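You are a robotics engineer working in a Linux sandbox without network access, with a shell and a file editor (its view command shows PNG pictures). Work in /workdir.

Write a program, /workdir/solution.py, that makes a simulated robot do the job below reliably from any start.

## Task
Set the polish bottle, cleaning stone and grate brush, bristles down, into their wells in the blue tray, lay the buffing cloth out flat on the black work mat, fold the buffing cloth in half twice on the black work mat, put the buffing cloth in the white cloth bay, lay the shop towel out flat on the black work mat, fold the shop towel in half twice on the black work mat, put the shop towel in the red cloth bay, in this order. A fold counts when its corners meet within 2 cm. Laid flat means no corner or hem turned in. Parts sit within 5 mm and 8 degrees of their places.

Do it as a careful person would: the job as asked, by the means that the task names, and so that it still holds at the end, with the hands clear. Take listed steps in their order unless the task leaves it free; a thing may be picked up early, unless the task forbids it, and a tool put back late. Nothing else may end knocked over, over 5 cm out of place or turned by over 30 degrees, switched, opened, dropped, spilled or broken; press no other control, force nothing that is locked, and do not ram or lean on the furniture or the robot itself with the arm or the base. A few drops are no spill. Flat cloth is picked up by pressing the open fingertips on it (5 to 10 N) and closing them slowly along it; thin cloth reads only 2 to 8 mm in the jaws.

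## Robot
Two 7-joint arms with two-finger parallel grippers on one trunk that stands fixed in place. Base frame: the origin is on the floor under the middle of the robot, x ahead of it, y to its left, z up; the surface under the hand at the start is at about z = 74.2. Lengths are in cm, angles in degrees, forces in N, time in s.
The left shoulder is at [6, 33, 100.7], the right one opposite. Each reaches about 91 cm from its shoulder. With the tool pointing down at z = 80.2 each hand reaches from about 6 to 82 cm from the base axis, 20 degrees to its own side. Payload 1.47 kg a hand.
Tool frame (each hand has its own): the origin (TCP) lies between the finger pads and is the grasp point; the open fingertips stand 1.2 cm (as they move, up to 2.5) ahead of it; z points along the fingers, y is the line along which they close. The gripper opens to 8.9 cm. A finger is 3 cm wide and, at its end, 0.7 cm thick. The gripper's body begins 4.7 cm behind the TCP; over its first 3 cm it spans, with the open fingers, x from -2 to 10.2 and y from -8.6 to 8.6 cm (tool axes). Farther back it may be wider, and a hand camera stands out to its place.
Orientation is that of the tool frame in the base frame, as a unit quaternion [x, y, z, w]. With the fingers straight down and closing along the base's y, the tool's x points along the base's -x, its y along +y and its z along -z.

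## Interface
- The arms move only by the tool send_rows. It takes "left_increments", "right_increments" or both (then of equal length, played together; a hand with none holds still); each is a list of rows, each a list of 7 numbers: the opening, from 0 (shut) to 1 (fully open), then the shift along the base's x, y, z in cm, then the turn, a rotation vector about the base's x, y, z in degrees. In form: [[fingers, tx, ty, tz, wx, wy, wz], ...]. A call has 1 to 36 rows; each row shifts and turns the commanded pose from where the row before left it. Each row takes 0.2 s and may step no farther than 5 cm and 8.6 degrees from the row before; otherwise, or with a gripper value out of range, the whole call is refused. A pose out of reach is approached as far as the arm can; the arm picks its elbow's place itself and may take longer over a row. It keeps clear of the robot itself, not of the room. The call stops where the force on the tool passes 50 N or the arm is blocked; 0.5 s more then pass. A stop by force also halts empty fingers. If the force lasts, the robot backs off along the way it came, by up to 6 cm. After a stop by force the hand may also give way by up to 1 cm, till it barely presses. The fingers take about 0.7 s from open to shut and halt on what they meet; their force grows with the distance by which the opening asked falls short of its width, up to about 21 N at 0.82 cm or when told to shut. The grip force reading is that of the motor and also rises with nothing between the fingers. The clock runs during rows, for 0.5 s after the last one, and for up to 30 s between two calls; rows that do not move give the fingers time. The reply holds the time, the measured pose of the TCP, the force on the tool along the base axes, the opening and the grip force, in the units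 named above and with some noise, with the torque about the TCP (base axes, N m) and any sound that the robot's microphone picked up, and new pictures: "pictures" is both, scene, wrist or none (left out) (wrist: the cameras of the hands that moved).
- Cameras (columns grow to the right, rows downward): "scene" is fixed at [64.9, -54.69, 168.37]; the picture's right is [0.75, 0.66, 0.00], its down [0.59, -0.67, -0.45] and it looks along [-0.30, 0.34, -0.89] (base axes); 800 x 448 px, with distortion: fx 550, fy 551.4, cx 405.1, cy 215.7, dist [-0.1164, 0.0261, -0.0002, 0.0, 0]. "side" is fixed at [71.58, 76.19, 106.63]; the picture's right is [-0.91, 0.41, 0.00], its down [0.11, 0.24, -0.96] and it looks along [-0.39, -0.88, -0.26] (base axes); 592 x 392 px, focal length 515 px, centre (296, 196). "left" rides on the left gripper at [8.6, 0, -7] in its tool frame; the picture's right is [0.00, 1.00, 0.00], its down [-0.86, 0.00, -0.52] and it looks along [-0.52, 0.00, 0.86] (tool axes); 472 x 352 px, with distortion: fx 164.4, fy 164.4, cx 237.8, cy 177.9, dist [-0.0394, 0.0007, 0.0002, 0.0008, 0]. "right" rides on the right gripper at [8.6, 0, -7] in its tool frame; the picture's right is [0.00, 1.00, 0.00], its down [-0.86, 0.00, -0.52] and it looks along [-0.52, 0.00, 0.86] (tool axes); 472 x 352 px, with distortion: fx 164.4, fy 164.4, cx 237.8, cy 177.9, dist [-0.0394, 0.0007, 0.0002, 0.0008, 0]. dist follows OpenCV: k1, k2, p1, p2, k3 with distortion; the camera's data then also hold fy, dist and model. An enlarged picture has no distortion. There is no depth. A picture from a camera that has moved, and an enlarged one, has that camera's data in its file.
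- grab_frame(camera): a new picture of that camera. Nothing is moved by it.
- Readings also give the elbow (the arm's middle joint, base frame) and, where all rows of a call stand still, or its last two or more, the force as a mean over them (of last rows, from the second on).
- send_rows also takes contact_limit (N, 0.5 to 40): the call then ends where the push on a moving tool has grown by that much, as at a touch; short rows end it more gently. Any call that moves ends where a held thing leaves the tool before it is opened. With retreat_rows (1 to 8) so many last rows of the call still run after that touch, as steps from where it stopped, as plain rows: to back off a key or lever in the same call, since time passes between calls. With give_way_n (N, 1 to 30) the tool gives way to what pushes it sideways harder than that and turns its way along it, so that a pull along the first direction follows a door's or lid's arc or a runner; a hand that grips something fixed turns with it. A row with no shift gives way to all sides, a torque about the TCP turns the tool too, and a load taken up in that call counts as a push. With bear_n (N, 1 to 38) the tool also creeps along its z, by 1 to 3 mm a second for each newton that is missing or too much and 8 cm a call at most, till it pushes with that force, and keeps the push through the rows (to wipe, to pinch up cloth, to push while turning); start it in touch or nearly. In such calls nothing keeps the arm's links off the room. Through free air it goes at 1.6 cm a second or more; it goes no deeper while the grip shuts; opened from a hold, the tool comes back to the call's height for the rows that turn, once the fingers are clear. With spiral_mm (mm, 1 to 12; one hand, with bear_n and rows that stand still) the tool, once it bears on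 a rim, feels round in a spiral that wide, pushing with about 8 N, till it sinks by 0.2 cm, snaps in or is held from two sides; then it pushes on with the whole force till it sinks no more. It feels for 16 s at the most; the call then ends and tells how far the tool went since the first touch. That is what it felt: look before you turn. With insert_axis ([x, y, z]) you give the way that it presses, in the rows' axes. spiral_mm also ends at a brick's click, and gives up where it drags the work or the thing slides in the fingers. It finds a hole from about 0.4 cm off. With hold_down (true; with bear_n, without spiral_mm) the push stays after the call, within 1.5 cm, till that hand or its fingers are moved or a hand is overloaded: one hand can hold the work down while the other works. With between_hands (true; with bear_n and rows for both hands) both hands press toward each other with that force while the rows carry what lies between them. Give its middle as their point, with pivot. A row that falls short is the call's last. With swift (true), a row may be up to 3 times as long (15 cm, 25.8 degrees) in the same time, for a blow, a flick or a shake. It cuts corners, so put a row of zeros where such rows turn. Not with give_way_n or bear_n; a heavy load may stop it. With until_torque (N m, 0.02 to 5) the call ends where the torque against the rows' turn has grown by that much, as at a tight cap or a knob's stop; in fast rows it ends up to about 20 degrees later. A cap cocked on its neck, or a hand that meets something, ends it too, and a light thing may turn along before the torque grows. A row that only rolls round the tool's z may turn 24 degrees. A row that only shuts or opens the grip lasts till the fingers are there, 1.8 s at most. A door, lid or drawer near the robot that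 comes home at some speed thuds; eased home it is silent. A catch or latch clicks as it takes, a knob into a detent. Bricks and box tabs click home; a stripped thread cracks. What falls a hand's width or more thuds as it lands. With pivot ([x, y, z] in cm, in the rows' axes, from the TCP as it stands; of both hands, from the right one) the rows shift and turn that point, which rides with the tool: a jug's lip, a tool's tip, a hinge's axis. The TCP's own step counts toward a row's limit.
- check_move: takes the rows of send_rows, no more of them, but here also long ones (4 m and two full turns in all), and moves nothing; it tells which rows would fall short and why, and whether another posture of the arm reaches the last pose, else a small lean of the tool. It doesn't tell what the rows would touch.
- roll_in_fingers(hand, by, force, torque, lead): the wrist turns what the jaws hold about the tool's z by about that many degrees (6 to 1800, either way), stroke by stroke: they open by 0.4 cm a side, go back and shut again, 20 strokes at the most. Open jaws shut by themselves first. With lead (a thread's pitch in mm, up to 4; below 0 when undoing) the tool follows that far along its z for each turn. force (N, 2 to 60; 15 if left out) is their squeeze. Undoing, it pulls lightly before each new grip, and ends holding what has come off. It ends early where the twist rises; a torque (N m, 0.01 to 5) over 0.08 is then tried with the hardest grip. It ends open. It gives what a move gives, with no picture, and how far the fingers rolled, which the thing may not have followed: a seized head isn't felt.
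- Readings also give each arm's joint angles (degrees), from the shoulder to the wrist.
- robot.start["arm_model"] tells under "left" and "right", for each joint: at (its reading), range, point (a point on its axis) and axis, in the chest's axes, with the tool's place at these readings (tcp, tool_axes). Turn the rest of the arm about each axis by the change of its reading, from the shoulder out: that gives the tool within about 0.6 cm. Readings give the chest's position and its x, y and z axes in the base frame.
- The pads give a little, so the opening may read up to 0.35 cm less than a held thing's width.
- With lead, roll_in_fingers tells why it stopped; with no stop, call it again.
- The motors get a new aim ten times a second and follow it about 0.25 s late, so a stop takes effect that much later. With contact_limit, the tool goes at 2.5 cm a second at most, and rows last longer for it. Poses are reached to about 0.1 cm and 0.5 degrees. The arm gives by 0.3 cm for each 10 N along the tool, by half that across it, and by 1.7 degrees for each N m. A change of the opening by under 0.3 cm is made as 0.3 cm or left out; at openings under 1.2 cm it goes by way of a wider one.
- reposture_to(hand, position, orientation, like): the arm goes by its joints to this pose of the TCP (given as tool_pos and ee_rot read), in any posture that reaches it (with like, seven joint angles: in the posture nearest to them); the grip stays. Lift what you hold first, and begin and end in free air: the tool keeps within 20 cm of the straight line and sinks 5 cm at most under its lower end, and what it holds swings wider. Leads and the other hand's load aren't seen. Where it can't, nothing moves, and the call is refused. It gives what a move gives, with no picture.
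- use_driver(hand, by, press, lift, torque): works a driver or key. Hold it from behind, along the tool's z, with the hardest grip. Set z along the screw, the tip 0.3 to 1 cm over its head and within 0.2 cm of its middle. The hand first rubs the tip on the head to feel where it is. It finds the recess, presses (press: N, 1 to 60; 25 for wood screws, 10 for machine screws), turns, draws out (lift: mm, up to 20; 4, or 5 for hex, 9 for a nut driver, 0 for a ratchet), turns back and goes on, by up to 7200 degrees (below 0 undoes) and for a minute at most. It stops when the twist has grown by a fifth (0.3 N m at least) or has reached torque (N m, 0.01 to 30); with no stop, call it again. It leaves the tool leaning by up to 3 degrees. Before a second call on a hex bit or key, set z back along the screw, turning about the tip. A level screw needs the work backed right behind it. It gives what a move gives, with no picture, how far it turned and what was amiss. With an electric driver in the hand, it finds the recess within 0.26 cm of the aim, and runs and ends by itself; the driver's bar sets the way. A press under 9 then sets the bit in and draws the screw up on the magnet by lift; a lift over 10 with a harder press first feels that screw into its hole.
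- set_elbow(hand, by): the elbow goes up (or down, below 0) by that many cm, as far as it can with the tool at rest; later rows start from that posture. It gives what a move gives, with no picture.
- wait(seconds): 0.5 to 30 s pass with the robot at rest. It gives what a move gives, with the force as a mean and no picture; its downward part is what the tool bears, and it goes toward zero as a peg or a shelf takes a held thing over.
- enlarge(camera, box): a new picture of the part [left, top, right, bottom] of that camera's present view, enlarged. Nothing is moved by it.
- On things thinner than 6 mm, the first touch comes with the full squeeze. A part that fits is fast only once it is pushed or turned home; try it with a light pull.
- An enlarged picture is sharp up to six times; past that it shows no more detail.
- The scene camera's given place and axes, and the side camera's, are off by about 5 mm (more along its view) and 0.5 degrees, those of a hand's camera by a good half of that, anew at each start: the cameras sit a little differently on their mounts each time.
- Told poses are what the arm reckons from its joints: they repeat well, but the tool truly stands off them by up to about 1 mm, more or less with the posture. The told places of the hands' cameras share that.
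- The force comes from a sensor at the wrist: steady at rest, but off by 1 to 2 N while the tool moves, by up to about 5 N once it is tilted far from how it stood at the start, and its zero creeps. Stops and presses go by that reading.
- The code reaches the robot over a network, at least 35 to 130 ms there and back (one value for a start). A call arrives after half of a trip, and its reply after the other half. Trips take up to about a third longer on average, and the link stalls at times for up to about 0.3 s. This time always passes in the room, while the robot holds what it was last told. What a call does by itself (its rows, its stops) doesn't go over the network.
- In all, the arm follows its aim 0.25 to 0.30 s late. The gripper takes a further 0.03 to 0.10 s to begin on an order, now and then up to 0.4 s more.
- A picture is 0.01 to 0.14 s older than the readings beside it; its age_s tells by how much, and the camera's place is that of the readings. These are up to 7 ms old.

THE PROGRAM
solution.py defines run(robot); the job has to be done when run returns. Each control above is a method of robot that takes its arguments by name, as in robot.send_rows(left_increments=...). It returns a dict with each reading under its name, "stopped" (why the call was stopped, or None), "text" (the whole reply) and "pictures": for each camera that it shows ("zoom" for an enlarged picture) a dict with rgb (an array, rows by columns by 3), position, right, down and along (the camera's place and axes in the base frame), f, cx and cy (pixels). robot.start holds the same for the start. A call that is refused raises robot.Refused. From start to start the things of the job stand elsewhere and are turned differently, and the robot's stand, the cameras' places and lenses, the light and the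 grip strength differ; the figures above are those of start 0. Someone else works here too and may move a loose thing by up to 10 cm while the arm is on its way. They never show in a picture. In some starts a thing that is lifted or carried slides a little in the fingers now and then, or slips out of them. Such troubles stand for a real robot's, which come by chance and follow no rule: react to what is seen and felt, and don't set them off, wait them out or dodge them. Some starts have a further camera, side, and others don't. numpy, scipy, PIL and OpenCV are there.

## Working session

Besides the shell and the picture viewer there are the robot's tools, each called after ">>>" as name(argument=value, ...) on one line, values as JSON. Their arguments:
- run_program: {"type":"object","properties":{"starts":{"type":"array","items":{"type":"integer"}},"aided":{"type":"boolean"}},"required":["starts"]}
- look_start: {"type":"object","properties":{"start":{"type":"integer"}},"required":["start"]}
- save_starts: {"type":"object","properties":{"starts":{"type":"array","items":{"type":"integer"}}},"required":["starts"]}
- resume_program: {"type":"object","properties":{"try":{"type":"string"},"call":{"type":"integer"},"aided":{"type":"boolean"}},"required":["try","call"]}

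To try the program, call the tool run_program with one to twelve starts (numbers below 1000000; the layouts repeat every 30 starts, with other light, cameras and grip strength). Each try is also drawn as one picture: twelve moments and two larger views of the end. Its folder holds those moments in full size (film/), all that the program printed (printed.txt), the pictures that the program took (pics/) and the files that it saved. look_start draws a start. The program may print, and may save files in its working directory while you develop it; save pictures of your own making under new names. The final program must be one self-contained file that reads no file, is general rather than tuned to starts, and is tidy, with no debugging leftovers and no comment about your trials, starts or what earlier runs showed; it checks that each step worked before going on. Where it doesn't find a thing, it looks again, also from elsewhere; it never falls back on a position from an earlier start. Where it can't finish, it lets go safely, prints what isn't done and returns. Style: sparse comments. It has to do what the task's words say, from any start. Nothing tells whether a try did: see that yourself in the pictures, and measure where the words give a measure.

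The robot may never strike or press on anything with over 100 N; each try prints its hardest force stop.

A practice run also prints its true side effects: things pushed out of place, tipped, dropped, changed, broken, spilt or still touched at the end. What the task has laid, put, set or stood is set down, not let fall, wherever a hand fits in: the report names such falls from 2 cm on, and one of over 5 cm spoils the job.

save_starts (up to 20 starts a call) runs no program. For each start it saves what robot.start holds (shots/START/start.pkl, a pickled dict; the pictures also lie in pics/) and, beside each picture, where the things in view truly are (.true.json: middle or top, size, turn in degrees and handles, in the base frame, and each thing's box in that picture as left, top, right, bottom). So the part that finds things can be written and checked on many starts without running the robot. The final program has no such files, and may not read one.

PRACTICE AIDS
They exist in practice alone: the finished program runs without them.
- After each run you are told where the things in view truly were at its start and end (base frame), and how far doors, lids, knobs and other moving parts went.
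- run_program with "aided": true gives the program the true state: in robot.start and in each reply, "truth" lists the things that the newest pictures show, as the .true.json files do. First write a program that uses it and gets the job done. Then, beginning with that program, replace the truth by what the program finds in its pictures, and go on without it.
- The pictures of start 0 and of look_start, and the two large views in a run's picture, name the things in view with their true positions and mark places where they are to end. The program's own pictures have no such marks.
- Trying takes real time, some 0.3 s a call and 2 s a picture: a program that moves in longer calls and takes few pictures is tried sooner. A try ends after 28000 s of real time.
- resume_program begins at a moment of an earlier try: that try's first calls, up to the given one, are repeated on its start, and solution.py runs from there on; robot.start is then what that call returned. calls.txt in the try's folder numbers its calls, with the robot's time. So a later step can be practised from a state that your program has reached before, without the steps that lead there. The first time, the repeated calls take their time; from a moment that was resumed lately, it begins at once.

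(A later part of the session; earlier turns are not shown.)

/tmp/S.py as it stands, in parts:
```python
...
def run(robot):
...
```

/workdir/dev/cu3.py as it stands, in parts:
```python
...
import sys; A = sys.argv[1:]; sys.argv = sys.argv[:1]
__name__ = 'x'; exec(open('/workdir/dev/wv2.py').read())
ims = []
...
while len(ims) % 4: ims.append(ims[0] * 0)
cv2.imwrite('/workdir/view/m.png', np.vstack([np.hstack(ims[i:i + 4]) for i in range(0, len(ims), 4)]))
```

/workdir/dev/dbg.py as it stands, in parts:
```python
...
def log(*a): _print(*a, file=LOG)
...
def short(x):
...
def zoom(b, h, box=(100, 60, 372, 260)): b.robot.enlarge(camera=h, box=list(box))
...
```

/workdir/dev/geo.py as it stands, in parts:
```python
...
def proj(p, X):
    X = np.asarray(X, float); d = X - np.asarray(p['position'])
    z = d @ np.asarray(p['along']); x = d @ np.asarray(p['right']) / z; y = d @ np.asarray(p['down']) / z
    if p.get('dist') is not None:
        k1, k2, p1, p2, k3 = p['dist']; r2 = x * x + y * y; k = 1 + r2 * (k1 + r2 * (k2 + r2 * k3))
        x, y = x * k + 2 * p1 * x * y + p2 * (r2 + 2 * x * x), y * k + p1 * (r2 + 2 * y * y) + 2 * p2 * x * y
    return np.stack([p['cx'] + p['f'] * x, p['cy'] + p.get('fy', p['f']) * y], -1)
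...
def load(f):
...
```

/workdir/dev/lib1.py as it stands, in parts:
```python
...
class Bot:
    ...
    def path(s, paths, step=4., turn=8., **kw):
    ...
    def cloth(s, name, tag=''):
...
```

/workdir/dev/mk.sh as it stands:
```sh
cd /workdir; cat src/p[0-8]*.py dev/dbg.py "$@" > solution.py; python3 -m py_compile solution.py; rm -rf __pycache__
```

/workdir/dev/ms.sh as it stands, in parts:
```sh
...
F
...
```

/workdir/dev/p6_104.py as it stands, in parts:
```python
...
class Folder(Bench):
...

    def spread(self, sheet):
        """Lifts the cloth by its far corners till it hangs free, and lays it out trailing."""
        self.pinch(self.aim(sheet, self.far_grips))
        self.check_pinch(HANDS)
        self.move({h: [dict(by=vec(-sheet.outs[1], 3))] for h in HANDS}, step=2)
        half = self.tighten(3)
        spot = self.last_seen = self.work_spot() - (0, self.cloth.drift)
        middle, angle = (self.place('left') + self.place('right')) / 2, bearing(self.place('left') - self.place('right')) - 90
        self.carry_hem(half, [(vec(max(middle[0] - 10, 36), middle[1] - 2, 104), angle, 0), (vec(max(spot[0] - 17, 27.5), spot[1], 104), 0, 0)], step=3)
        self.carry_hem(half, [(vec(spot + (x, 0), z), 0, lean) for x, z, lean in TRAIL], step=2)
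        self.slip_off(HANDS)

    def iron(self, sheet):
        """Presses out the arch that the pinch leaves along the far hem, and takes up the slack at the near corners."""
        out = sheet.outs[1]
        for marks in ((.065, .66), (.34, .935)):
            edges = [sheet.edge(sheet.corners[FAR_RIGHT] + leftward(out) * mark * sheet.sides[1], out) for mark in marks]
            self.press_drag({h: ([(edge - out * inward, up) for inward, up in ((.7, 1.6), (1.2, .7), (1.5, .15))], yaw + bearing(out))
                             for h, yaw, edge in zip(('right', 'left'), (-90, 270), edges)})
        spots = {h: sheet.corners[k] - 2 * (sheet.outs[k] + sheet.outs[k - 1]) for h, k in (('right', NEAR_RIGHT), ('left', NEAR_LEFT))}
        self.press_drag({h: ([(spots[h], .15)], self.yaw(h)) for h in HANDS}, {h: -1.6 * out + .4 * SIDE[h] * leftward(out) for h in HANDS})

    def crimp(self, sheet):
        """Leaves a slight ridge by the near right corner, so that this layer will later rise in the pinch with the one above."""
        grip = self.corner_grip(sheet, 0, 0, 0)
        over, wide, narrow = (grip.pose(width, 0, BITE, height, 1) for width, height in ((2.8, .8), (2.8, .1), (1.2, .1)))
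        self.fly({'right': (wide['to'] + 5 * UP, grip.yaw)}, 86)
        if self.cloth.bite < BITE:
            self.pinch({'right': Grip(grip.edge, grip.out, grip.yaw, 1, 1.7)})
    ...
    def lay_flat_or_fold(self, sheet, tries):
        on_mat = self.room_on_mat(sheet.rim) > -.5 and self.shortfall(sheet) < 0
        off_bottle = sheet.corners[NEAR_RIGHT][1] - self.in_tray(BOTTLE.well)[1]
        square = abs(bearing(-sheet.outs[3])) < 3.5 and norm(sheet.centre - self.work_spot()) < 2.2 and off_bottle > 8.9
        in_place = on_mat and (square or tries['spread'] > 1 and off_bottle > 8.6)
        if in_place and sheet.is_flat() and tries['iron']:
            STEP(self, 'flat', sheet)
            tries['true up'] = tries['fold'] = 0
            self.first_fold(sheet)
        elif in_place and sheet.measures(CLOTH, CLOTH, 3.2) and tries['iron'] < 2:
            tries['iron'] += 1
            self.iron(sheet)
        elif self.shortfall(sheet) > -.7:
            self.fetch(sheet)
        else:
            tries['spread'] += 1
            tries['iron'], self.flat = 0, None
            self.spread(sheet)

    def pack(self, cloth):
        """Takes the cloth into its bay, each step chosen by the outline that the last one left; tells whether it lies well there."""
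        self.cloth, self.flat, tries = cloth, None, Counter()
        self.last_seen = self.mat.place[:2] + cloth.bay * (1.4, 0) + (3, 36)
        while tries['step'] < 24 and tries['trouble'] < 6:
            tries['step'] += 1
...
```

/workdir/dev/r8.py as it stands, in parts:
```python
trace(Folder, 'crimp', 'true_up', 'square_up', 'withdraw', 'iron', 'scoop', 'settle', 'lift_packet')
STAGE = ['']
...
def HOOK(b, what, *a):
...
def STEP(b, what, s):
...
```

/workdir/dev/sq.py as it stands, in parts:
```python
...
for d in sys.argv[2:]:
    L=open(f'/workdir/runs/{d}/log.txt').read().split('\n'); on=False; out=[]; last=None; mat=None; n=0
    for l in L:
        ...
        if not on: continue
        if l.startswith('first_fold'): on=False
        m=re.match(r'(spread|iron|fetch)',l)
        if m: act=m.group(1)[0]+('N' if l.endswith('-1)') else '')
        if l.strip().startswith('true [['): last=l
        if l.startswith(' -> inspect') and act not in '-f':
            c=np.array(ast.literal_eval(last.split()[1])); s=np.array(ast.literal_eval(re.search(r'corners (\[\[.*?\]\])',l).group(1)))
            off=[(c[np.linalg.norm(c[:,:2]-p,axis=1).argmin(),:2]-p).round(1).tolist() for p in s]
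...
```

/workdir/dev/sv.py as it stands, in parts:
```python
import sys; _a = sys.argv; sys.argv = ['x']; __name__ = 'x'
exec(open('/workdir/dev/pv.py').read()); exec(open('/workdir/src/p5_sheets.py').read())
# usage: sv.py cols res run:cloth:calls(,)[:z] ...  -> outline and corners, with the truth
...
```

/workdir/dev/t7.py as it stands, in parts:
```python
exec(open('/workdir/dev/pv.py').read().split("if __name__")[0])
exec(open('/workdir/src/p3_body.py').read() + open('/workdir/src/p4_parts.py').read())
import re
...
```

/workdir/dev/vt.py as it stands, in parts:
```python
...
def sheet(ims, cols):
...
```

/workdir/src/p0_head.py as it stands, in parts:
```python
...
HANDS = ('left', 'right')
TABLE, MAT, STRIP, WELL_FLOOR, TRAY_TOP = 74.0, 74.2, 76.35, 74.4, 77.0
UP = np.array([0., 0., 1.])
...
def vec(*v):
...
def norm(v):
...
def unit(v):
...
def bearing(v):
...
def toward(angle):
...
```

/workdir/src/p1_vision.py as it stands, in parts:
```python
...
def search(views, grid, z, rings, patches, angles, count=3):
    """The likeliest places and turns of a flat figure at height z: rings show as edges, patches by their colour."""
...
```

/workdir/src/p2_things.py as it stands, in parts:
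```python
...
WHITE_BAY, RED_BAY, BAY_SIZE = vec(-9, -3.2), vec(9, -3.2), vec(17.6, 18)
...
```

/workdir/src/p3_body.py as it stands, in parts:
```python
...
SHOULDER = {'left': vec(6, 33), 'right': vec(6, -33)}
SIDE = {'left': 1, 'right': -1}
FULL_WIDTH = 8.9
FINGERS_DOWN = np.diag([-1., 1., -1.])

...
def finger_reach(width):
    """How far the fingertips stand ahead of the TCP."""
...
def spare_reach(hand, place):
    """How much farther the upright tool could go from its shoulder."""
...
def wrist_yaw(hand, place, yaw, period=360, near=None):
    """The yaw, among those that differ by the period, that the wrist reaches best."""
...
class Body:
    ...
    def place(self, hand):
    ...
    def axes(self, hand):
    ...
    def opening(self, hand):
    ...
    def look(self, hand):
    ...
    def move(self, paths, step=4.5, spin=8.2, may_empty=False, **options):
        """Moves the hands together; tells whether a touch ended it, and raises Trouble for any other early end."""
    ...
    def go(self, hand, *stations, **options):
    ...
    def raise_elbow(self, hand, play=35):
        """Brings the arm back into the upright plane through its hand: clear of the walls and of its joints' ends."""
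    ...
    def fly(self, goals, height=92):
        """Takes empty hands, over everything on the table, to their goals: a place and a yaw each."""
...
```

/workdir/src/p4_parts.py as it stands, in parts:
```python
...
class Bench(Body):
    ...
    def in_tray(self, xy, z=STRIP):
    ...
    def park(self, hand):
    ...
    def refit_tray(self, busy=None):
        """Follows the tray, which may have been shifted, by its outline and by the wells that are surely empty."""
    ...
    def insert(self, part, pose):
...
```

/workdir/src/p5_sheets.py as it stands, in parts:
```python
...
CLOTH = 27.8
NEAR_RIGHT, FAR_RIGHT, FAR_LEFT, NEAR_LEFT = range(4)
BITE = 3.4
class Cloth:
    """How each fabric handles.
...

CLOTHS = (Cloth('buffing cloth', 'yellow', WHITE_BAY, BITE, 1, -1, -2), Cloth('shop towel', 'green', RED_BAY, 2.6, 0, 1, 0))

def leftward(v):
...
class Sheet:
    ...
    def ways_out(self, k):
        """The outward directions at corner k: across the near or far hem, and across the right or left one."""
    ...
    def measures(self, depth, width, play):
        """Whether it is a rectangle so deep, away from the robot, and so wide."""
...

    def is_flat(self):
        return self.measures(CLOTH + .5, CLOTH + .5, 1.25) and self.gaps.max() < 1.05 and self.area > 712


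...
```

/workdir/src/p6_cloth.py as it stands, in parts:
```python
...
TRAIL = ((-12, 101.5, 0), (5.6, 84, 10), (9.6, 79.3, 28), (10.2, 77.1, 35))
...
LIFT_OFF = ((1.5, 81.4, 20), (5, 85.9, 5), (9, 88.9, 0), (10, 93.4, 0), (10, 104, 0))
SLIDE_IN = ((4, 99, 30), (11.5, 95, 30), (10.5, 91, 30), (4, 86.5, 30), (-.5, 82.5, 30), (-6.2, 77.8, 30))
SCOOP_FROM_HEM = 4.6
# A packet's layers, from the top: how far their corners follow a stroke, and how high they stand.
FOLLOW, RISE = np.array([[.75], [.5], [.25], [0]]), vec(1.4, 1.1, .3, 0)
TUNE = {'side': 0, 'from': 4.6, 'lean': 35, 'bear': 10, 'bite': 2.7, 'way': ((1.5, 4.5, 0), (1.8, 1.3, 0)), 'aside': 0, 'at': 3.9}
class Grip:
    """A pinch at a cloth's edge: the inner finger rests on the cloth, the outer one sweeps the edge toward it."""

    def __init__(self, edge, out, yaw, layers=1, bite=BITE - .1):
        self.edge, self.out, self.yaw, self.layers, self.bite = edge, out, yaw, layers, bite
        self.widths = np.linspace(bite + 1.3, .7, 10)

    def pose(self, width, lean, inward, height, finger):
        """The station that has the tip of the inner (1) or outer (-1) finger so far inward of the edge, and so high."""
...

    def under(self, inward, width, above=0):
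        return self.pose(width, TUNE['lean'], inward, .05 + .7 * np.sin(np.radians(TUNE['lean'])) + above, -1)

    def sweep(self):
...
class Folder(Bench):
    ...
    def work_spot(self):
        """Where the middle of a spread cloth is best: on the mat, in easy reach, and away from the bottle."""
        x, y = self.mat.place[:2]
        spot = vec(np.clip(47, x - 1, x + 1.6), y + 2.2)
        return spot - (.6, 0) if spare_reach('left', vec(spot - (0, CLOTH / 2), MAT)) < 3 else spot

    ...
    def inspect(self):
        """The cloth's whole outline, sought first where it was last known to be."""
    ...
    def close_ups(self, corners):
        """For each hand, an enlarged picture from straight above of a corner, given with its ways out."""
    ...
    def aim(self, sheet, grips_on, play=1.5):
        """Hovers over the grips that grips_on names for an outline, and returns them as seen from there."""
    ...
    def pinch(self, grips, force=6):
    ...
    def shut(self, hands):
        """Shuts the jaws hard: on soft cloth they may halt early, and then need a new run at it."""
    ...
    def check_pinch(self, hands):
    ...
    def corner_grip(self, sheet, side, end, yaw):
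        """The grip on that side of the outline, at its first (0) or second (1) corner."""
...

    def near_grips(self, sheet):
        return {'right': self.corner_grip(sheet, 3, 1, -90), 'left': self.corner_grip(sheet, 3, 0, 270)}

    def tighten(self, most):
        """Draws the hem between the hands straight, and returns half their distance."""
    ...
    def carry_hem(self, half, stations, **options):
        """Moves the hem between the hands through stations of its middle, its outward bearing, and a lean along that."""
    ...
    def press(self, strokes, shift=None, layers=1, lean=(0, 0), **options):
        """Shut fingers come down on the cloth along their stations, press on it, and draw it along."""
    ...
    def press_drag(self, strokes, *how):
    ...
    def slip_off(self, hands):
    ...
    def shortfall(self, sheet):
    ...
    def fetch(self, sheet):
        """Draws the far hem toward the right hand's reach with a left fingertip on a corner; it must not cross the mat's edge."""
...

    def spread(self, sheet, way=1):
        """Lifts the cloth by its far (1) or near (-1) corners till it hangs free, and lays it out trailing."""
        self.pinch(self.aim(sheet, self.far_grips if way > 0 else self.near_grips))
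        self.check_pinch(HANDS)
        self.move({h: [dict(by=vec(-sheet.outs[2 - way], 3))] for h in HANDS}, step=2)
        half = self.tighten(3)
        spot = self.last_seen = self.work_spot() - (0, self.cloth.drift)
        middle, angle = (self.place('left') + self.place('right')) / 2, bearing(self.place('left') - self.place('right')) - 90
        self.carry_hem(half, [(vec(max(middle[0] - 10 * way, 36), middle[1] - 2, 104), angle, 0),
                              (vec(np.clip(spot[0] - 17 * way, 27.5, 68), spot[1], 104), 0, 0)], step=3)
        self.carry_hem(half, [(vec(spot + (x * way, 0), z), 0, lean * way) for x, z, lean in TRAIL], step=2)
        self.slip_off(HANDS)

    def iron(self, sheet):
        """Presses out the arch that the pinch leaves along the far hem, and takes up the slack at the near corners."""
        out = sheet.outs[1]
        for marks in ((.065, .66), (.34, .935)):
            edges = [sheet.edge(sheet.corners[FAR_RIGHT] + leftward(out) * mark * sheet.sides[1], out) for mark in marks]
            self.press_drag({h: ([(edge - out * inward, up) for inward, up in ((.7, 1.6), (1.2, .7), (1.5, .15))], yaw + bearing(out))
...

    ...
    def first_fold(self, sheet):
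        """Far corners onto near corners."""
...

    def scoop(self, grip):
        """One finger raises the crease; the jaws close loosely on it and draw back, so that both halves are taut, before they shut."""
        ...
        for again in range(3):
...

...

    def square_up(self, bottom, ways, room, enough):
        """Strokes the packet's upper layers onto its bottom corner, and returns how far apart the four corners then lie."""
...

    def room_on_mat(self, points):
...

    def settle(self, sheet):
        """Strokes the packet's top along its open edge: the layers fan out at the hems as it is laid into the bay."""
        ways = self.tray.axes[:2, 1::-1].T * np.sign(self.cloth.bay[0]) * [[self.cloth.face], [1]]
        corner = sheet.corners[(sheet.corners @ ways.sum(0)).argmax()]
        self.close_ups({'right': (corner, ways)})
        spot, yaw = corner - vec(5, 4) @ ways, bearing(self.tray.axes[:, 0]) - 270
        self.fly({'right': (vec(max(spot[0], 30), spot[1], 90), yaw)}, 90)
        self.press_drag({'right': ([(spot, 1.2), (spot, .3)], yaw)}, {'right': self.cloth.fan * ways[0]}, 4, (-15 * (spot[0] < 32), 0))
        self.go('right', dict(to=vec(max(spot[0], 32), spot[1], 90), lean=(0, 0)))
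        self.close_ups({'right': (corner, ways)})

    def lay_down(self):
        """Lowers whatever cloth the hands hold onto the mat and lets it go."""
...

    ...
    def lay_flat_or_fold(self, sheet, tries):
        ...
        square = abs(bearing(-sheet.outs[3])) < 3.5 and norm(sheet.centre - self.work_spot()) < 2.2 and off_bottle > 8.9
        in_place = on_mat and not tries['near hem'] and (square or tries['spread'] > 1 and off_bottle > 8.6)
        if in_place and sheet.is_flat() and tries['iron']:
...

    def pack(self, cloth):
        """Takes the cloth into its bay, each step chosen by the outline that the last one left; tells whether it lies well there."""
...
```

```bash
cd /workdir; cat > dev/fc.py <<'E'
import sys,re,ast; sys.path.insert(0,'/workdir/dev')
from geo import *
# far corners after each spread/iron: fc.py name run[:n] ...
ims=[]
for a in sys.argv[2:]:
    d,n=(a.split(':')+['9'])[:2]; L=open(f'/workdir/runs/{d}/log.txt').read().split('\n'); on=False; k=0; look={}
    for l in L:
        if l.startswith('pack ('): on=sys.argv[1] in l; act='-'
        if not on: continue
        if l.startswith('first_fold'): on=False
        m=re.match(r'(spread|iron|fetch|unroll)',l)
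        if m: act=m.group(1)[0]
        m=re.match(r'\s+#(\d+) look (\w+)',l)
        if m: look[m.group(2)]=int(m.group(1))
        if l.startswith(' -> inspect') and act not in '-f' and k<int(n):
            k+=1; s=np.array(ast.literal_eval(re.search(r'corners (\[\[.*?\]\])',l).group(1)))
            p=load(f'/workdir/runs/{d}/v{look["right"]:03d}.pkl'); D=np.r_[s[1]+(-2,2),74.4]-p['position']; z=D@p['along']
            u=int(p['cx']+p['f']*(D@p['right'])/z*.97); v=int(p['cy']+p['f']*(D@p['down'])/z*.97)
            im=cv2.getRectSubPix(np.ascontiguousarray(p['rgb'][:,:,::-1]),(90,70),(u,v)); im=cv2.resize(cv2.convertScaleAbs(im,alpha=1.6),(270,210),interpolation=cv2.INTER_CUBIC)
            cv2.putText(im,f'{d} {act}',(4,14),0,.5,(0,255,255),1); ims.append(im)
ims+=[np.zeros_like(ims[0])]*(-len(ims)%5)
cv2.imwrite('/workdir/view/m.png',np.vstack([np.hstack(ims[i:i+5]) for i in range(0,len(ims),5)]))
E
python3 dev/fc.py towel 104_start18:2 104_start25:3 111_start18:5 104_start4:5 111_start25:3 111_start17:2; python3 dev/sq.py buffing 104_start2 111_start4 111_start6 111_start9 111_start13 111_start14 111_start18 111_start25 111_start1 111_start17 111_start2| cut -c1-150
```

```text
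104_start2 mat [45.6  3.9]
   s ctr [2.5 1.7] ang -3.5 area 709 sides [26.5 27.51 26.99 27.75] gaps [0.13 0.14 0.49 0.18]] true-seen [[-0.1,-0.2],[0.3,0.4],[-0.6,0.1],[-0.2,-0.1
   s ctr [2.5 2.1] ang -4.4 area 710 sides [26.82 27.69 26.3 27.46] gaps [0.14 0.42 0.74 0.16]] true-seen [[-0.2,-0.1],[-0.2,0.5],[-1.9,0.0],[-0.2,0.1
   i ctr [1.8 2.3] ang -3.9 area 720 sides [27.77 27.31 26.72 27.84] gaps [0.15 0.45 0.72 0.14]] true-seen [[-0.1,-0.1],[0.2,0.4],[-1.0,-1.2],[-0.2,0.
   i ctr [1.4 2.3] ang -3.9 area 743 sides [28.14 27.36 27.61 27.87] gaps [0.23 0.45 0.88 0.26]] true-seen [[0.0,-0.2],[0.1,0.3],[-1.2,-1.3],[-0.1,0.1
111_start4 mat [ 50.6 -11.3]
   s ctr [-1.1  1.6] ang -1.3 area 691 sides [26.8 27.98 25.93 26.89] gaps [0.2 0.27 0.63 0.25]] true-seen [[0.0,-0.1],[0.0,0.4],[-0.1,0.0],[-0.2,0.0]
   i ctr [-1.7  1.6] ang -1.2 area 734 sides [27.81 27.62 27.54 27.54] gaps [0.21 0.41 0.49 0.19]] true-seen [[0.0,-0.1],[0.3,0.2],[0.0,0.0],[-0.2,0.1
111_start6 mat [ 40.6 -11.1]
   s ctr [1.7 1.9] ang -1.0 area 706 sides [26.65 27.71 26.26 27.52] gaps [0.21 0.26 0.57 0.17]] true-seen [[-0.2,-0.2],[0.0,0.2],[-0.2,0.1],[-0.2,0.0
   i ctr [1.3 1.9] ang -0.6 area 743 sides [27.78 27.29 27.67 27.81] gaps [0.15 0.39 0.46 0.26]] true-seen [[-0.2,-0.2],[0.0,0.0],[0.0,0.1],[0.0,0.1]]
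111_start9 mat [45.5  3.9]
   s ctr [1.9 1.5] ang 0.4 area 696 sides [26.3 27.42 26.76 27.07] gaps [0.14 0.16 0.48 0.27]] true-seen [[-0.1,-0.2],[0.2,0.3],[-0.4,0.2],[-0.1,0.0]]
   i ctr [1.4 1.6] ang 0.0 area 734 sides [27.77 27.08 27.93 27.55] gaps [0.21 0.36 0.56 0.3 ]] true-seen [[0.0,-0.2],[0.3,0.1],[-0.2,0.3],[-0.1,0.1]]
111_start13 mat [ 50.7 -11.2]
   s ctr [-1.2  1.6] ang -0.6 area 699 sides [26.47 27.9 26.48 27.09] gaps [0.14 0.26 0.52 0.18]] true-seen [[-0.2,0.0],[0.2,0.6],[-0.4,0.2],[-0.3,0.0
   i ctr [-1.7  1.8] ang -0.6 area 745 sides [27.86 27.7 28.02 27.78] gaps [0.2 0.43 0.5 0.25]] true-seen [[-0.1,-0.1],[0.1,0.3],[-0.4,0.2],[-0.2,0.0]
111_start14 mat [50.7 -6.3]
   s ctr [-0.5  1.7] ang -0.8 area 692 sides [26.18 27.79 26.62 26.93] gaps [0.14 0.16 0.43 0.28]] true-seen [[-0.2,0.0],[0.3,0.4],[-0.3,0.1],[-0.2,0.
   i ctr [-0.9  1.8] ang -1.0 area 735 sides [27.78 27.46 27.89 27.68] gaps [0.21 0.27 0.35 0.29]] true-seen [[-0.1,0.1],[0.2,0.1],[-0.1,0.0],[-0.1,0.
111_start18 mat [50.7 -1.2]
   s ctr [-0.6  1.7] ang -1.3 area 694 sides [26.48 27.87 26.38 26.93] gaps [0.16 0.28 0.41 0.17]] true-seen [[-0.1,-0.2],[0.1,0.4],[-0.2,0.1],[-0.3,0
   i ctr [-1.1  1.8] ang -1.0 area 736 sides [27.64 27.45 28.05 27.66] gaps [0.22 0.29 0.53 0.16]] true-seen [[-0.2,-0.1],[0.2,0.1],[-0.4,0.1],[-0.2,0
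111_start25 mat [55.5 -1.2]
   s ctr [-0.7  1.8] ang -1.1 area 698 sides [26.61 27.76 26.43 27.24] gaps [0.21 0.25 0.51 0.29]] true-seen [[0.0,0.0],[0.0,0.3],[-0.1,0.3],[-0.1,0.0
   i ctr [-1.1  1.8] ang -1.7 area 743 sides [27.85 27.74 27.73 27.78] gaps [0.16 0.42 0.46 0.33]] true-seen [[0.0,-0.1],[0.2,0.2],[-0.1,0.2],[-0.1,0.
111_start1 mat [40.7 -1.2]
   s ctr [1.5 1.6] ang -0.6 area 707 sides [26.61 27.87 26.6 27.2 ] gaps [0.14 0.24 0.53 0.21]] true-seen [[-0.2,-0.3],[0.1,0.3],[-0.4,0.2],[-0.1,0.1]
   i ctr [1.1 1.7] ang -0.4 area 744 sides [27.77 27.41 28.17 27.78] gaps [0.21 0.35 0.53 0.24]] true-seen [[-0.1,-0.1],[0.1,0.2],[-0.3,0.2],[-0.1,0.2
111_start17 mat [ 50.5 -11.1]
   s ctr [-1.5  1.7] ang -0.2 area 692 sides [26.47 27.71 26.42 26.85] gaps [0.2 0.25 0.68 0.23]] true-seen [[-0.1,-0.2],[0.0,0.3],[-0.1,0.1],[0.0,0.0
   i ctr [-2.1  1.7] ang -0.8 area 737 sides [27.35 27.68 27.74 27.63] gaps [0.17 0.37 0.43 0.34]] true-seen [[0.0,-0.2],[0.4,0.3],[0.2,0.0],[0.0,0.0]
111_start2 mat [45.6  3.9]
   s ctr [1.9 1.6] ang -0.6 area 693 sides [26.17 27.7 26.22 27.1 ] gaps [0.02 0.35 0.53 0.17]] true-seen [[-0.2,-0.2],[0.1,0.4],[-0.3,0.2],[-0.3,0.0]
   i ctr [1.5 1.7] ang -1.0 area 737 sides [27.5 27.42 27.76 27.67] gaps [0.15 0.44 0.56 0.26]] true-seen [[-0.2,-0.2],[0.2,0.2],[-0.3,0.2],[-0.2,0.1]
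```

View /workdir/view/m.png

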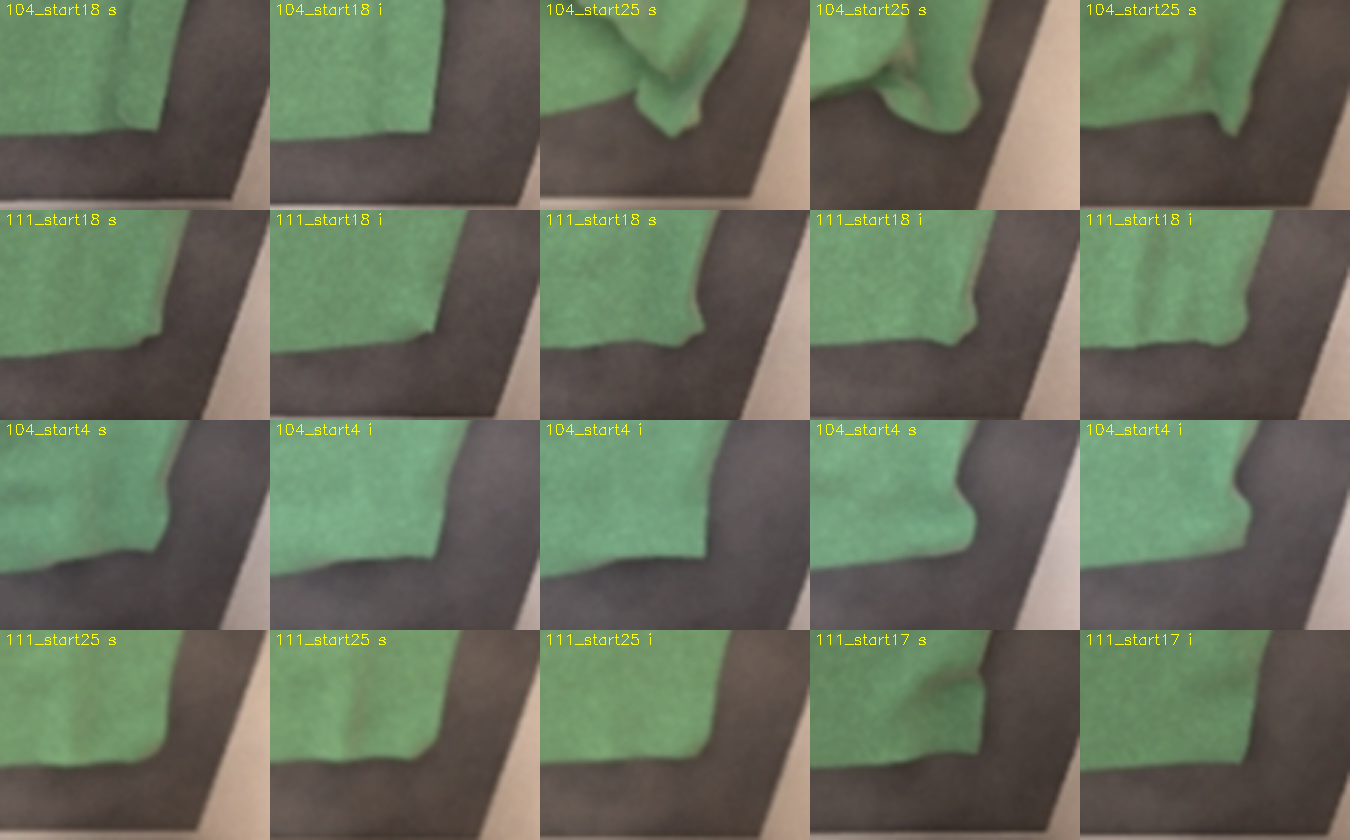

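```bash
cd /workdir; cp src/p6_cloth.py dev/p6_113.py; python3 - <<'E'
import re
p='src/p6_cloth.py'; s=open(p).read()
def rep(a,b,n=1):
    global s
    assert s.count(a)>=1,(a,s.count(a)); s=s.replace(a,b)
rep('''    def near_grips(self, sheet):
        return {'right': self.corner_grip(sheet, 3, 1, -90), 'left': self.corner_grip(sheet, 3, 0, 270)}

''','')
a=s.index('    def spread(self'); b=s.index('    def iron(self')
s=s[:a]+'''    def spread(self, sheet):
        """Lifts the cloth by its far corners till it hangs free, and lays it out trailing."""
        self.pinch(self.aim(sheet, self.far_grips))
        self.check_pinch(HANDS)
        self.move({h: [dict(by=vec(-sheet.outs[1], 3))] for h in HANDS}, step=2)
        half = self.tighten(3)
        spot = self.last_seen = self.work_spot() - (0, self.cloth.drift - .5 * (self.room_on_mat(sheet.centre) < 3))
        middle, angle = (self.place('left') + self.place('right')) / 2, bearing(self.place('left') - self.place('right')) - 90
        self.carry_hem(half, [(vec(max(middle[0] - 10, 36), middle[1] - 2, 104), angle, 0), (vec(max(spot[0] - 17, 27.5), spot[1], 104), 0, 0)], step=3)
        self.carry_hem(half, [(vec(spot + (x, 0), z), 0, lean) for x, z, lean in TRAIL], step=2)
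        self.slip_off(HANDS)

    def unroll(self, sheet):
        """Brushes the far corners outward, just above the cloth, to open what lies turned over there."""
        paths = {}
        for h, k, side, yaw in (('right', FAR_RIGHT, 0, -90), ('left', FAR_LEFT, 2, 270)):
            missing = np.clip(vec(CLOTH + .4 - sheet.sides[side], CLOTH - sheet.sides[1]), 0, (4, sheet.gaps[k] * 1.5))
            missing = (missing + .7 * max(sheet.gaps[k] - .5, 0) + (.2, 0)) @ sheet.ways_out(k)
            way, low = unit(missing), MAT + finger_reach(0) + TUNE['brush']
            middle = sheet.corners[k] - vec(1.2, 1.8) @ (np.eye(2) - np.outer(*2 * [sheet.ways_out(k) @ way])) @ sheet.ways_out(k)
            start, end = middle - way * (norm(missing) + 2.2), middle + way * (norm(missing) - .3)
            end = end - way * max(1.6 - self.room_on_mat(end), 0)
            paths[h] = [dict(to=vec(start, 82), yaw=yaw + bearing(way), lean=(0, 0), width=0), dict(z=low + .8), dict(z=low, rows=3), dict(rows=1),
                        dict(to=vec(end, low), rows=10), dict(by=UP, rows=2), dict(z=82)]
        self.fly({h: (path[0]['to'], path[0]['yaw']) for h, path in paths.items()}, 86)
        self.move(paths, may_empty=True)

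'''+s[b:]
a=s.index('        in_place = on_mat and'); b=s.index('    def pack(self')
s=s[:a]+'''        in_place = on_mat and (square or tries['spread'] > 1 and off_bottle > 8.6)
        turned_in = min(sheet.sides[::2]) < CLOTH - (.6 if tries['iron'] else 2.1) or sheet.gaps[1:3].max() > .85
        if in_place and tries['iron'] and sheet.is_flat() and (tries['unroll'] or not turned_in):
            STEP(self, 'flat', sheet)
            tries['true up'] = tries['fold'] = 0
            self.first_fold(sheet)
        elif on_mat and turned_in and tries['spread'] and tries['unroll'] < 2 and sheet.measures(CLOTH - 1, CLOTH, 4):
            tries['unroll'] += 1
            self.unroll(sheet)
        elif in_place and sheet.measures(CLOTH, CLOTH, 3.2) and tries['iron'] < 2:
            tries['iron'] += 1
            self.iron(sheet)
        elif self.shortfall(sheet) > -.7:
            self.fetch(sheet)
        else:
            tries['spread'] += 1
            tries['iron'], tries['unroll'], self.flat = 0, 0, None
            self.spread(sheet)

'''+s[b:]
rep('''    def under(self, inward, width, above=0):
        return self.pose(width, TUNE['lean'], inward, .05 + .7 * np.sin(np.radians(TUNE['lean'])) + above, -1)
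''','''    def under(self, lean, inward, width, above=0):
        return self.pose(width, lean, inward, .05 + .7 * np.sin(np.radians(lean)) + above, -1)
''')
rep("spot = vec(np.clip(47, x - 1, x + 1.6), y + 2.2)","spot = vec(np.clip(47, x - np.interp(x, (51, 55), (1, 2.3)), x + 1.6), y + 2.2)")
a=s.index('    def scoop(self'); b=s.index('    def square_up(self')
s=s[:a]+'''    def crease_grip(self, sheet):
        """The scoop at the middle of the packet's first crease, and its lean: less steep and more from the right where reach is short."""
        out = sheet.outs[1]
        edge = sheet.edge(sheet.corners[NEAR_LEFT] - leftward(out) * TUNE['from'] + out * CLOTH / 2, out)
        for lean, skew in ((35, 0), (33, 3), (31, 6), (30, 9), (29, 12), (27, 14), (25, 16)):
            way = toward(bearing(out) - skew)
            if spare_reach('right', vec(edge + way * (.6 + WRIST * np.sin(np.radians(lean))), MAT)) > .3:
                break
        return Grip(edge, way, bearing(way) - 90, lean=lean)

    def scoop(self, grip):
        """One finger slides under the crease, the other comes down on it, and the jaws shut."""
        way = np.array(TUNE['way'], float)
        for again in range(3):
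            stages = [stage for a, b in zip(way, way[1:]) for stage in np.linspace(a, b, int(norm(b - a) / .35) + 2)[1:]]
            self.go('right', dict(grip.under(*way[0]), rows=6), dict(rows=1), *[grip.under(*stage) for stage in stages], dict(rows=1), may_empty=True)
            HOOK(self, 'drawn')
            self.go('right', dict(grip.under(way[-1][0], .4, way[-1][2]), width=0), may_empty=True)
            if self.now['right_gripper_force'] < 11:
                self.shut(['right'])
            HOOK(self, 'closed')
            if self.opening('right') < .7:
                break
            way[-1] -= (.3, .15, 0)
        self.check_pinch(['right'])

    def lift_packet(self, sheet):
        """Takes the packet by its first crease while the left hand holds it still, and lifts it till it hangs free."""
        grip, out = self.aim(sheet, lambda s: {'right': self.crease_grip(s)})['right'], sheet.outs[1]
        self.go('right', grip.under(-1, 4.5, 5), grip.under(-.8, 4.5, .6), dict(grip.under(-.6, 4.5), rows=3))
        pin, yaw = sheet.edge(grip.edge, -out) + out * TUNE['at'], bearing(out) + 180
        self.fly({'left': (vec(pin - out * 5, 86), yaw)}, 88)
        self.press({'left': ([(pin, 1.2), (pin, .3)], yaw)}, None, 4, out * 12, hold_down=True)
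        self.go('left', dict(rows=3), bear_n=12, hold_down=True, may_empty=True)
        self.scoop(grip)
        self.go('left', dict(by=.6 * UP, rows=2), dict(by=vec(-out, 1.2)), dict(by=vec(-out * 2, 1.5)),
                dict(by=vec(leftward(out) * 10 - out * 4, 8), lean=(0, 0)), may_empty=True)
        HOOK(self, 'scooped')
        self.park('left')
        here = self.place('right')[:2]
        self.go('right', *[dict(to=vec(here - out * back, z), lean=-out * lean) for back, z, lean in LIFT_OFF], step=2)
        self.go('right', dict(yaw=min(self.yaw('right'), -130)))
        self.raise_elbow('right')

    def put_away(self, sheet):
        """Draws the packet in over the bay's outer wall, so that it lies down in one piece."""
        self.refit_tray()
        self.lift_packet(sheet)
        side, yaw = np.sign(self.cloth.bay[0]), bearing(self.tray.axes[:, 0]) - 270
        outward, bay = self.tray.axes[:2, 0] * side, self.in_tray(self.cloth.bay + (0, TUNE['from'] - 6.3))[:2]
        self.go('right', dict(to=vec(max(bay[0], 40), bay[1], 104), yaw=yaw), step=3)
        self.raise_elbow('right', 8)
        HOOK(self, 'over')
        self.last_seen = bay
        tilt = side * toward(np.clip(bearing(bay - SHOULDER['right']), -4, 4))
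        self.go('right', *[dict(to=vec(bay + outward * s, z), lean=tilt * lean) for s, z, lean in SLIDE_IN], step=1.5)
        self.check_pinch(['right'])
        self.go('right', dict(by=vec(-outward * .4, .3), width=2.4, rows=2), dict(by=vec(-outward, 2), rows=3), dict(by=3 * UP), dict(z=92, lean=(0, 0)), may_empty=True)

'''+s[b:]
rep('''    def under(self, lean, inward, width, above=0):
        return self.pose(width, lean, inward, .05 + .7 * np.sin(np.radians(lean)) + above, -1)''','''    def under(self, inward, width, above=0):
        return self.pose(width, self.lean, inward, .05 + .7 * np.sin(np.radians(self.lean)) + above, -1)''')
rep('''layers=1, bite=BITE - .1):
        self.edge, self.out, self.yaw, self.layers, self.bite = edge, out, yaw, layers, bite''','''layers=1, bite=BITE - .1, lean=0):
        self.edge, self.out, self.yaw, self.layers, self.bite, self.lean = edge, out, yaw, layers, bite, lean''')
rep("SCOOP_FROM_HEM = 4.6\n","")
rep("(-6.2, 77.8, 30))","(-6.7, 77.8, 30))")
s=re.sub(r"TUNE = .*","TUNE = {'from': 6.3, 'bear': 10, 'bite': 2.7, 'way': ((1.5, 4.5, 0), (1.8, 1.3, 0)), 'at': 3.9, 'brush': .2}",s)
a=s.index('    def settle(self'); b=s.index('    def lay_down(self')
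s=s[:a]+'''    def settle(self, sheet):
        """Strokes the packet's top along its open edge: the layers fan out at the hems as it is carried."""
        ways = self.tray.axes[:2, :2].T * [[np.sign(self.cloth.bay[0])], [-1]]
        corner = sheet.corners[(sheet.corners @ ways.sum(0)).argmax()]
        self.close_ups({'right': (corner, ways)})
        spot, yaw = corner - vec(5, 3.2) @ ways, bearing(self.tray.axes[:, 0]) - 270
        self.fly({'right': (vec(max(spot[0], 30), spot[1], 90), yaw)}, 90)
        self.press_drag({'right': ([(spot, 1.2), (spot, .3)], yaw)}, {'right': self.cloth.fan * ways[0]}, 4, (-15 * (spot[0] < 32), 0))
        self.go('right', dict(to=vec(max(spot[0], 32), spot[1], 90), lean=(0, 0)))
        self.close_ups({'right': (corner, ways)})

'''+s[b:]
open(p,'w').write(s)
p='src/p3_body.py'; s=open(p).read(); rep("FULL_WIDTH = 8.9\n","FULL_WIDTH, WRIST = 8.9, 26.7\n"); open(p,'w').write(s)
p='src/p5_sheets.py'; s=open(p).read(); rep("BITE, 1, -1, -2), Cloth('shop towel', 'green', RED_BAY, 2.6, 0, 1, 0))","BITE, 1, -1, -1.3), Cloth('shop towel', 'green', RED_BAY, 2.7, .1, 1, 1.3))"); open(p,'w').write(s)
E
sed -i "s/trace(Folder, 'crimp',/trace(Folder, 'unroll', 'crimp',/" dev/r8.py; sed -i "s/(spread|iron|fetch)/(spread|iron|fetch|unroll)/" dev/sq.py
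cat dev/states.py; grep -nE "^(spread|iron|pack)|STATE| look " runs/104_start18/log.txt | cut -c1-60 | sed -n '/pack (shop/,$p' | head -30; cat runs/104_start18/calls.txt | tail -3; python3 dev/mock.py 2>&1 | tail -5
```

```text
import re, sys, glob, ast
out = []
for d in sys.argv[1:]:
    for f in sorted(glob.glob(f'/workdir/runs/{d}*/log.txt')):
        at = {}; cloth = 0; flat = None; last = None; stage = ''
        for line in open(f):
            if line.startswith('   #'):
                for h, v in re.findall(r' ([lr]) \[([^]]*)\] F', line): at[h] = [float(x) for x in v.split()]
            if line.startswith(' -> inspect'): last = ast.literal_eval(re.search(r'corners (\[\[.*?\]\])', line).group(1))
            w = line.split()
            if line.startswith('RESULT') and w[1] in ('green', 'yellow'):
                cloth = int(w[1] == 'green'); stage = w[2]
                if stage == 'flat': flat = last
            if line.startswith('STATE') and len(at) == 2:
                S = ast.literal_eval(line.split(' ', 2)[2]); S.update(at=at['l'] + at['r'], cloth=cloth, flat=S.get('flat') or flat, stage=stage, seen=last); out.append(S)
print('STATES =', out)
456:pack (shop towel)
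460:   #200 look left
472:   #206 look left
476:   #208 look left
487:   #214 look left
491:   #216 look left
502:   #222 look left
505:spread ([area 615 corners [[31.7, 19.7], [57.1, 14.6], [
509:   #225 look right
510:   #226 look left
532:   #243 look left
534:   #244 look right
536:iron ([area 682 corners [[37.0, -13.3], [62.7, -13.4], [
548:   #255 look left
550:   #256 look right
552:spread ([area 679 corners [[35.8, -13.6], [61.8, -13.2],
555:   #258 look right
556:   #259 look left
578:   #276 look left
580:   #277 look right
582:spread ([area 669 corners [[38.5, -12.2], [64.5, -12.8],
585:   #279 look right
586:   #280 look left
606:   #295 look left
608:   #296 look right
610:spread ([area 621 corners [[40.0, -8.3], [65.2, -12.5], 
613:   #298 look right
614:   #299 look left
636:   #316 look left
638:   #317 look right
584 1114.4 s send_rows
585 1117.6 s send_rows
586 1119.4 s send_rows
None
False
2.121320343559642
None
calls [280]
```

```bash
cd /workdir; python3 - <<'E'
p='src/p6_cloth.py'; s=open(p).read()
def rep(a,b,n=1):
    global s
    assert s.count(a)>=1,(a,s.count(a)); s=s.replace(a,b)
a=s.index('    def unroll(self'); b=s.index('    def iron(self')
s=s[:a]+'''    def unroll(self, sheet, turned_in):
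        """Brushes far corners outward, just above the cloth, to open what lies turned over there."""
        paths, low = {}, MAT + finger_reach(0) + TUNE['brush']
        for k, missing in turned_in.items():
            h, way = 'right' if k == FAR_RIGHT else 'left', unit(missing)
            middle = sheet.corners[k] - leftward(way) * (vec(1.2, 1.8) @ sheet.ways_out(k) @ leftward(way))
            start, end = middle - way * (norm(missing) + 2.2), middle + way * (norm(missing) - .3)
            end = end - way * max(1.6 - self.room_on_mat(end), 0)
            yaw = wrist_yaw(h, middle, bearing(way) + 90, 180, 90 + 180 * SIDE[h])
            paths[h] = [dict(to=vec(start, low + .8), yaw=yaw, lean=(0, 0), width=0), dict(z=low, rows=3), dict(rows=1),
                        dict(to=vec(end, low), rows=10), dict(by=UP, rows=2), dict(z=82)]
        self.fly({h: (path[0]['to'] + 5 * UP, path[0]['yaw']) for h, path in paths.items()}, 86)
        self.move(paths, may_empty=True)

'''+s[b:]
rep("        turned_in = min(sheet.sides[::2]) < CLOTH - (.6 if tries['iron'] else 2.1) or sheet.gaps[1:3].max() > .85\n","        turned_in = sheet.turned_in(1.1 if tries['iron'] else 2.5)\n")
rep("self.unroll(sheet)","self.unroll(sheet, turned_in)")
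open(p,'w').write(s)
p='src/p5_sheets.py'; s=open(p).read()
rep('''    def is_flat(self):''','''    def turned_in(self, slack):
        """The far corners that fall short by more than this slack or are blunt, with how far each should come out."""
        found = {}
        for k, side in ((FAR_RIGHT, 0), (FAR_LEFT, 2)):
            missing = np.clip(vec(CLOTH + .4 - self.sides[side], CLOTH - self.sides[1]), 0, (4, self.gaps[k] * 1.5))
            if missing[0] > slack or self.gaps[k] > .85:
                found[k] = (missing + .7 * max(self.gaps[k] - .5, 0)) @ self.ways_out(k)
        return found

    def is_flat(self):''')
open(p,'w').write(s)
E
sed -n 528,536p runs/104_start18/log.txt | cut -c1-140; T=$(sed -n 531p runs/104_start18/log.txt | grep -oE " t[0-9.]+" | tr -d ' t'); grep -B2 -A2 " $T s" runs/104_start18/calls.txt; grep STATE runs/104_start18/log.txt | tail -1 | cut -c1-100
cat > dev/a2.py <<'E'
def body(b):
    b.cloth = CLOTHS[1]; WATCH[0] = b.cloth.name; b.flat = None; b.last_seen = b.work_spot(); tries = Counter(spread=1)
    for i in range(6):
        sheet = b.inspect(); STEP(b, 'flat?', sheet); zoom(b, 'right', (0, 40, 300, 260))
        b.lay_flat_or_fold(sheet, tries)
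        if b.flat: break
    sheet = b.inspect(); STEP(b, 'fold1', sheet)
E
sh dev/ms.sh "104_start18" dev/a2.py "pass"
```

```text
   #240 t428.5 send  l [59.86 13.57 77.26] F[1.0, -1.3, 1.8] op 0.24 gf 27.6 ey 17 j7 177 J[58, 38, -45, 125, -57] r [ 59.86 -11.57  77.3 ] 
   #241 t435.9 send  l [57.97 13.67 81.77] F[-0.8, 0.1, -0.6] op 1.78 gf 0.0 ey 29 j7 115 J[10, 27, 11, 107, -7] r [ 58.05 -11.66  81.83] F[
inspect ()
   #242 t437.6 send  l [49.65 12.95 94.06] F[-0.7, 0.0, -0.2] op 1.78 gf 0.1 ey 30 j7 116 J[11, 3, 14, 118, -2] r [ 49.54 -11.06  94.01] F[0
   #243 look left
      true [[36.9,14.2,74.3],[37.3,-13.0,74.7],[60.3,-12.0,75.9],[59.4,14.7,75.4]] d [27.2 23.1 26.7 22.5 35.2 35.4] open 0.9 top 75.9
   #244 look right
 -> inspect [area 682 corners [[37.0, -13.3], [62.7, -13.4], [62.3, 14.6], [36.9, 14.3]] sides [25.67 28.07 25.43 27.6 ] gaps [0.21 0.48 0.5
iron ([area 682 corners [[37.0, -13.3], [62.7, -13.4], [62.3, 14.6], [36.9, 14.3]] sides [25.67 28.07 25.43 27.6 ] gaps [0.21 0.48 0.52 0.22
240 428.5 s send_rows
241 435.9 s send_rows
242 437.6 s send_rows
243 437.7 s grab_frame
244 437.7 s grab_frame
STATE 198 {'tray': ([50.55933175557341, -32.12542850980762, 76.34999492337434], -0.14685857097911761
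```

>>> resume_program(try="104_start18", call=242, aided=true)

```text
start 18: the program ran to its end; ended at 561 s after 74 calls; force stops 0; side effects: none; picture: runs/114_start18/film.png
truly, at the start (base frame, cm): polish bottle middle [60.8, -11.6, 80.1], turned -29.0 degrees; cleaning stone middle [53.4, 3.0, 76.3], turned 70.0 degrees; grate brush middle [44.5, -7.0, 76.1], turned 7.0 degrees; buffing cloth middle [42.0, 32.6, 74.6], its own corners [[31.5, 46.2, 74.1], [33.3, 19.6, 74.1], [51.9, 19.1, 74.1], [51.5, 45.3, 74.1]], 62% lying open; black work mat top [50.6, -1.1, 74.2], turned -90.0 degrees; white cloth bay top [41.6, -35.3, 74.3], turned -90.0 degrees; shop towel middle [68.8, 37.0, 74.9], its own corners [[59.8, 49.4, 74.1], [57.8, 23.4, 74.2], [79.8, 25.5, 74.1], [78.1, 51.2, 74.1]], 60% lying open; red cloth bay top [59.6, -35.3, 74.3], turned -90.0 degrees; care kit tray middle [50.6, -32.1, 75.5], turned -90.0 degrees
truly, at the end (base frame, cm): polish bottle middle [38.0, -22.5, 80.3], turned -29.0 degrees; cleaning stone middle [46.6, -22.5, 76.5], turned 90.0 degrees; grate brush middle [60.1, -22.6, 76.3], turned -90.0 degrees; buffing cloth middle [40.8, -36.2, 75.0], its own corners [[33.2, -32.0, 74.6], [36.7, -30.0, 74.5], [34.8, -29.3, 74.5], [33.9, -30.9, 74.5]], 25% lying open; black work mat top [50.6, -1.1, 74.2], turned -90.0 degrees; white cloth bay top [41.6, -35.3, 74.3], turned -90.0 degrees; shop towel middle [41.5, 1.3, 74.5], its own corners [[34.8, 15.2, 74.3], [35.1, -12.3, 74.6], [35.4, -12.0, 76.1], [35.5, 15.8, 75.5]], 51% lying open; red cloth bay top [59.6, -35.3, 74.3], turned -90.0 degrees; care kit tray middle [50.6, -32.1, 75.5], turned -90.0 degrees
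```

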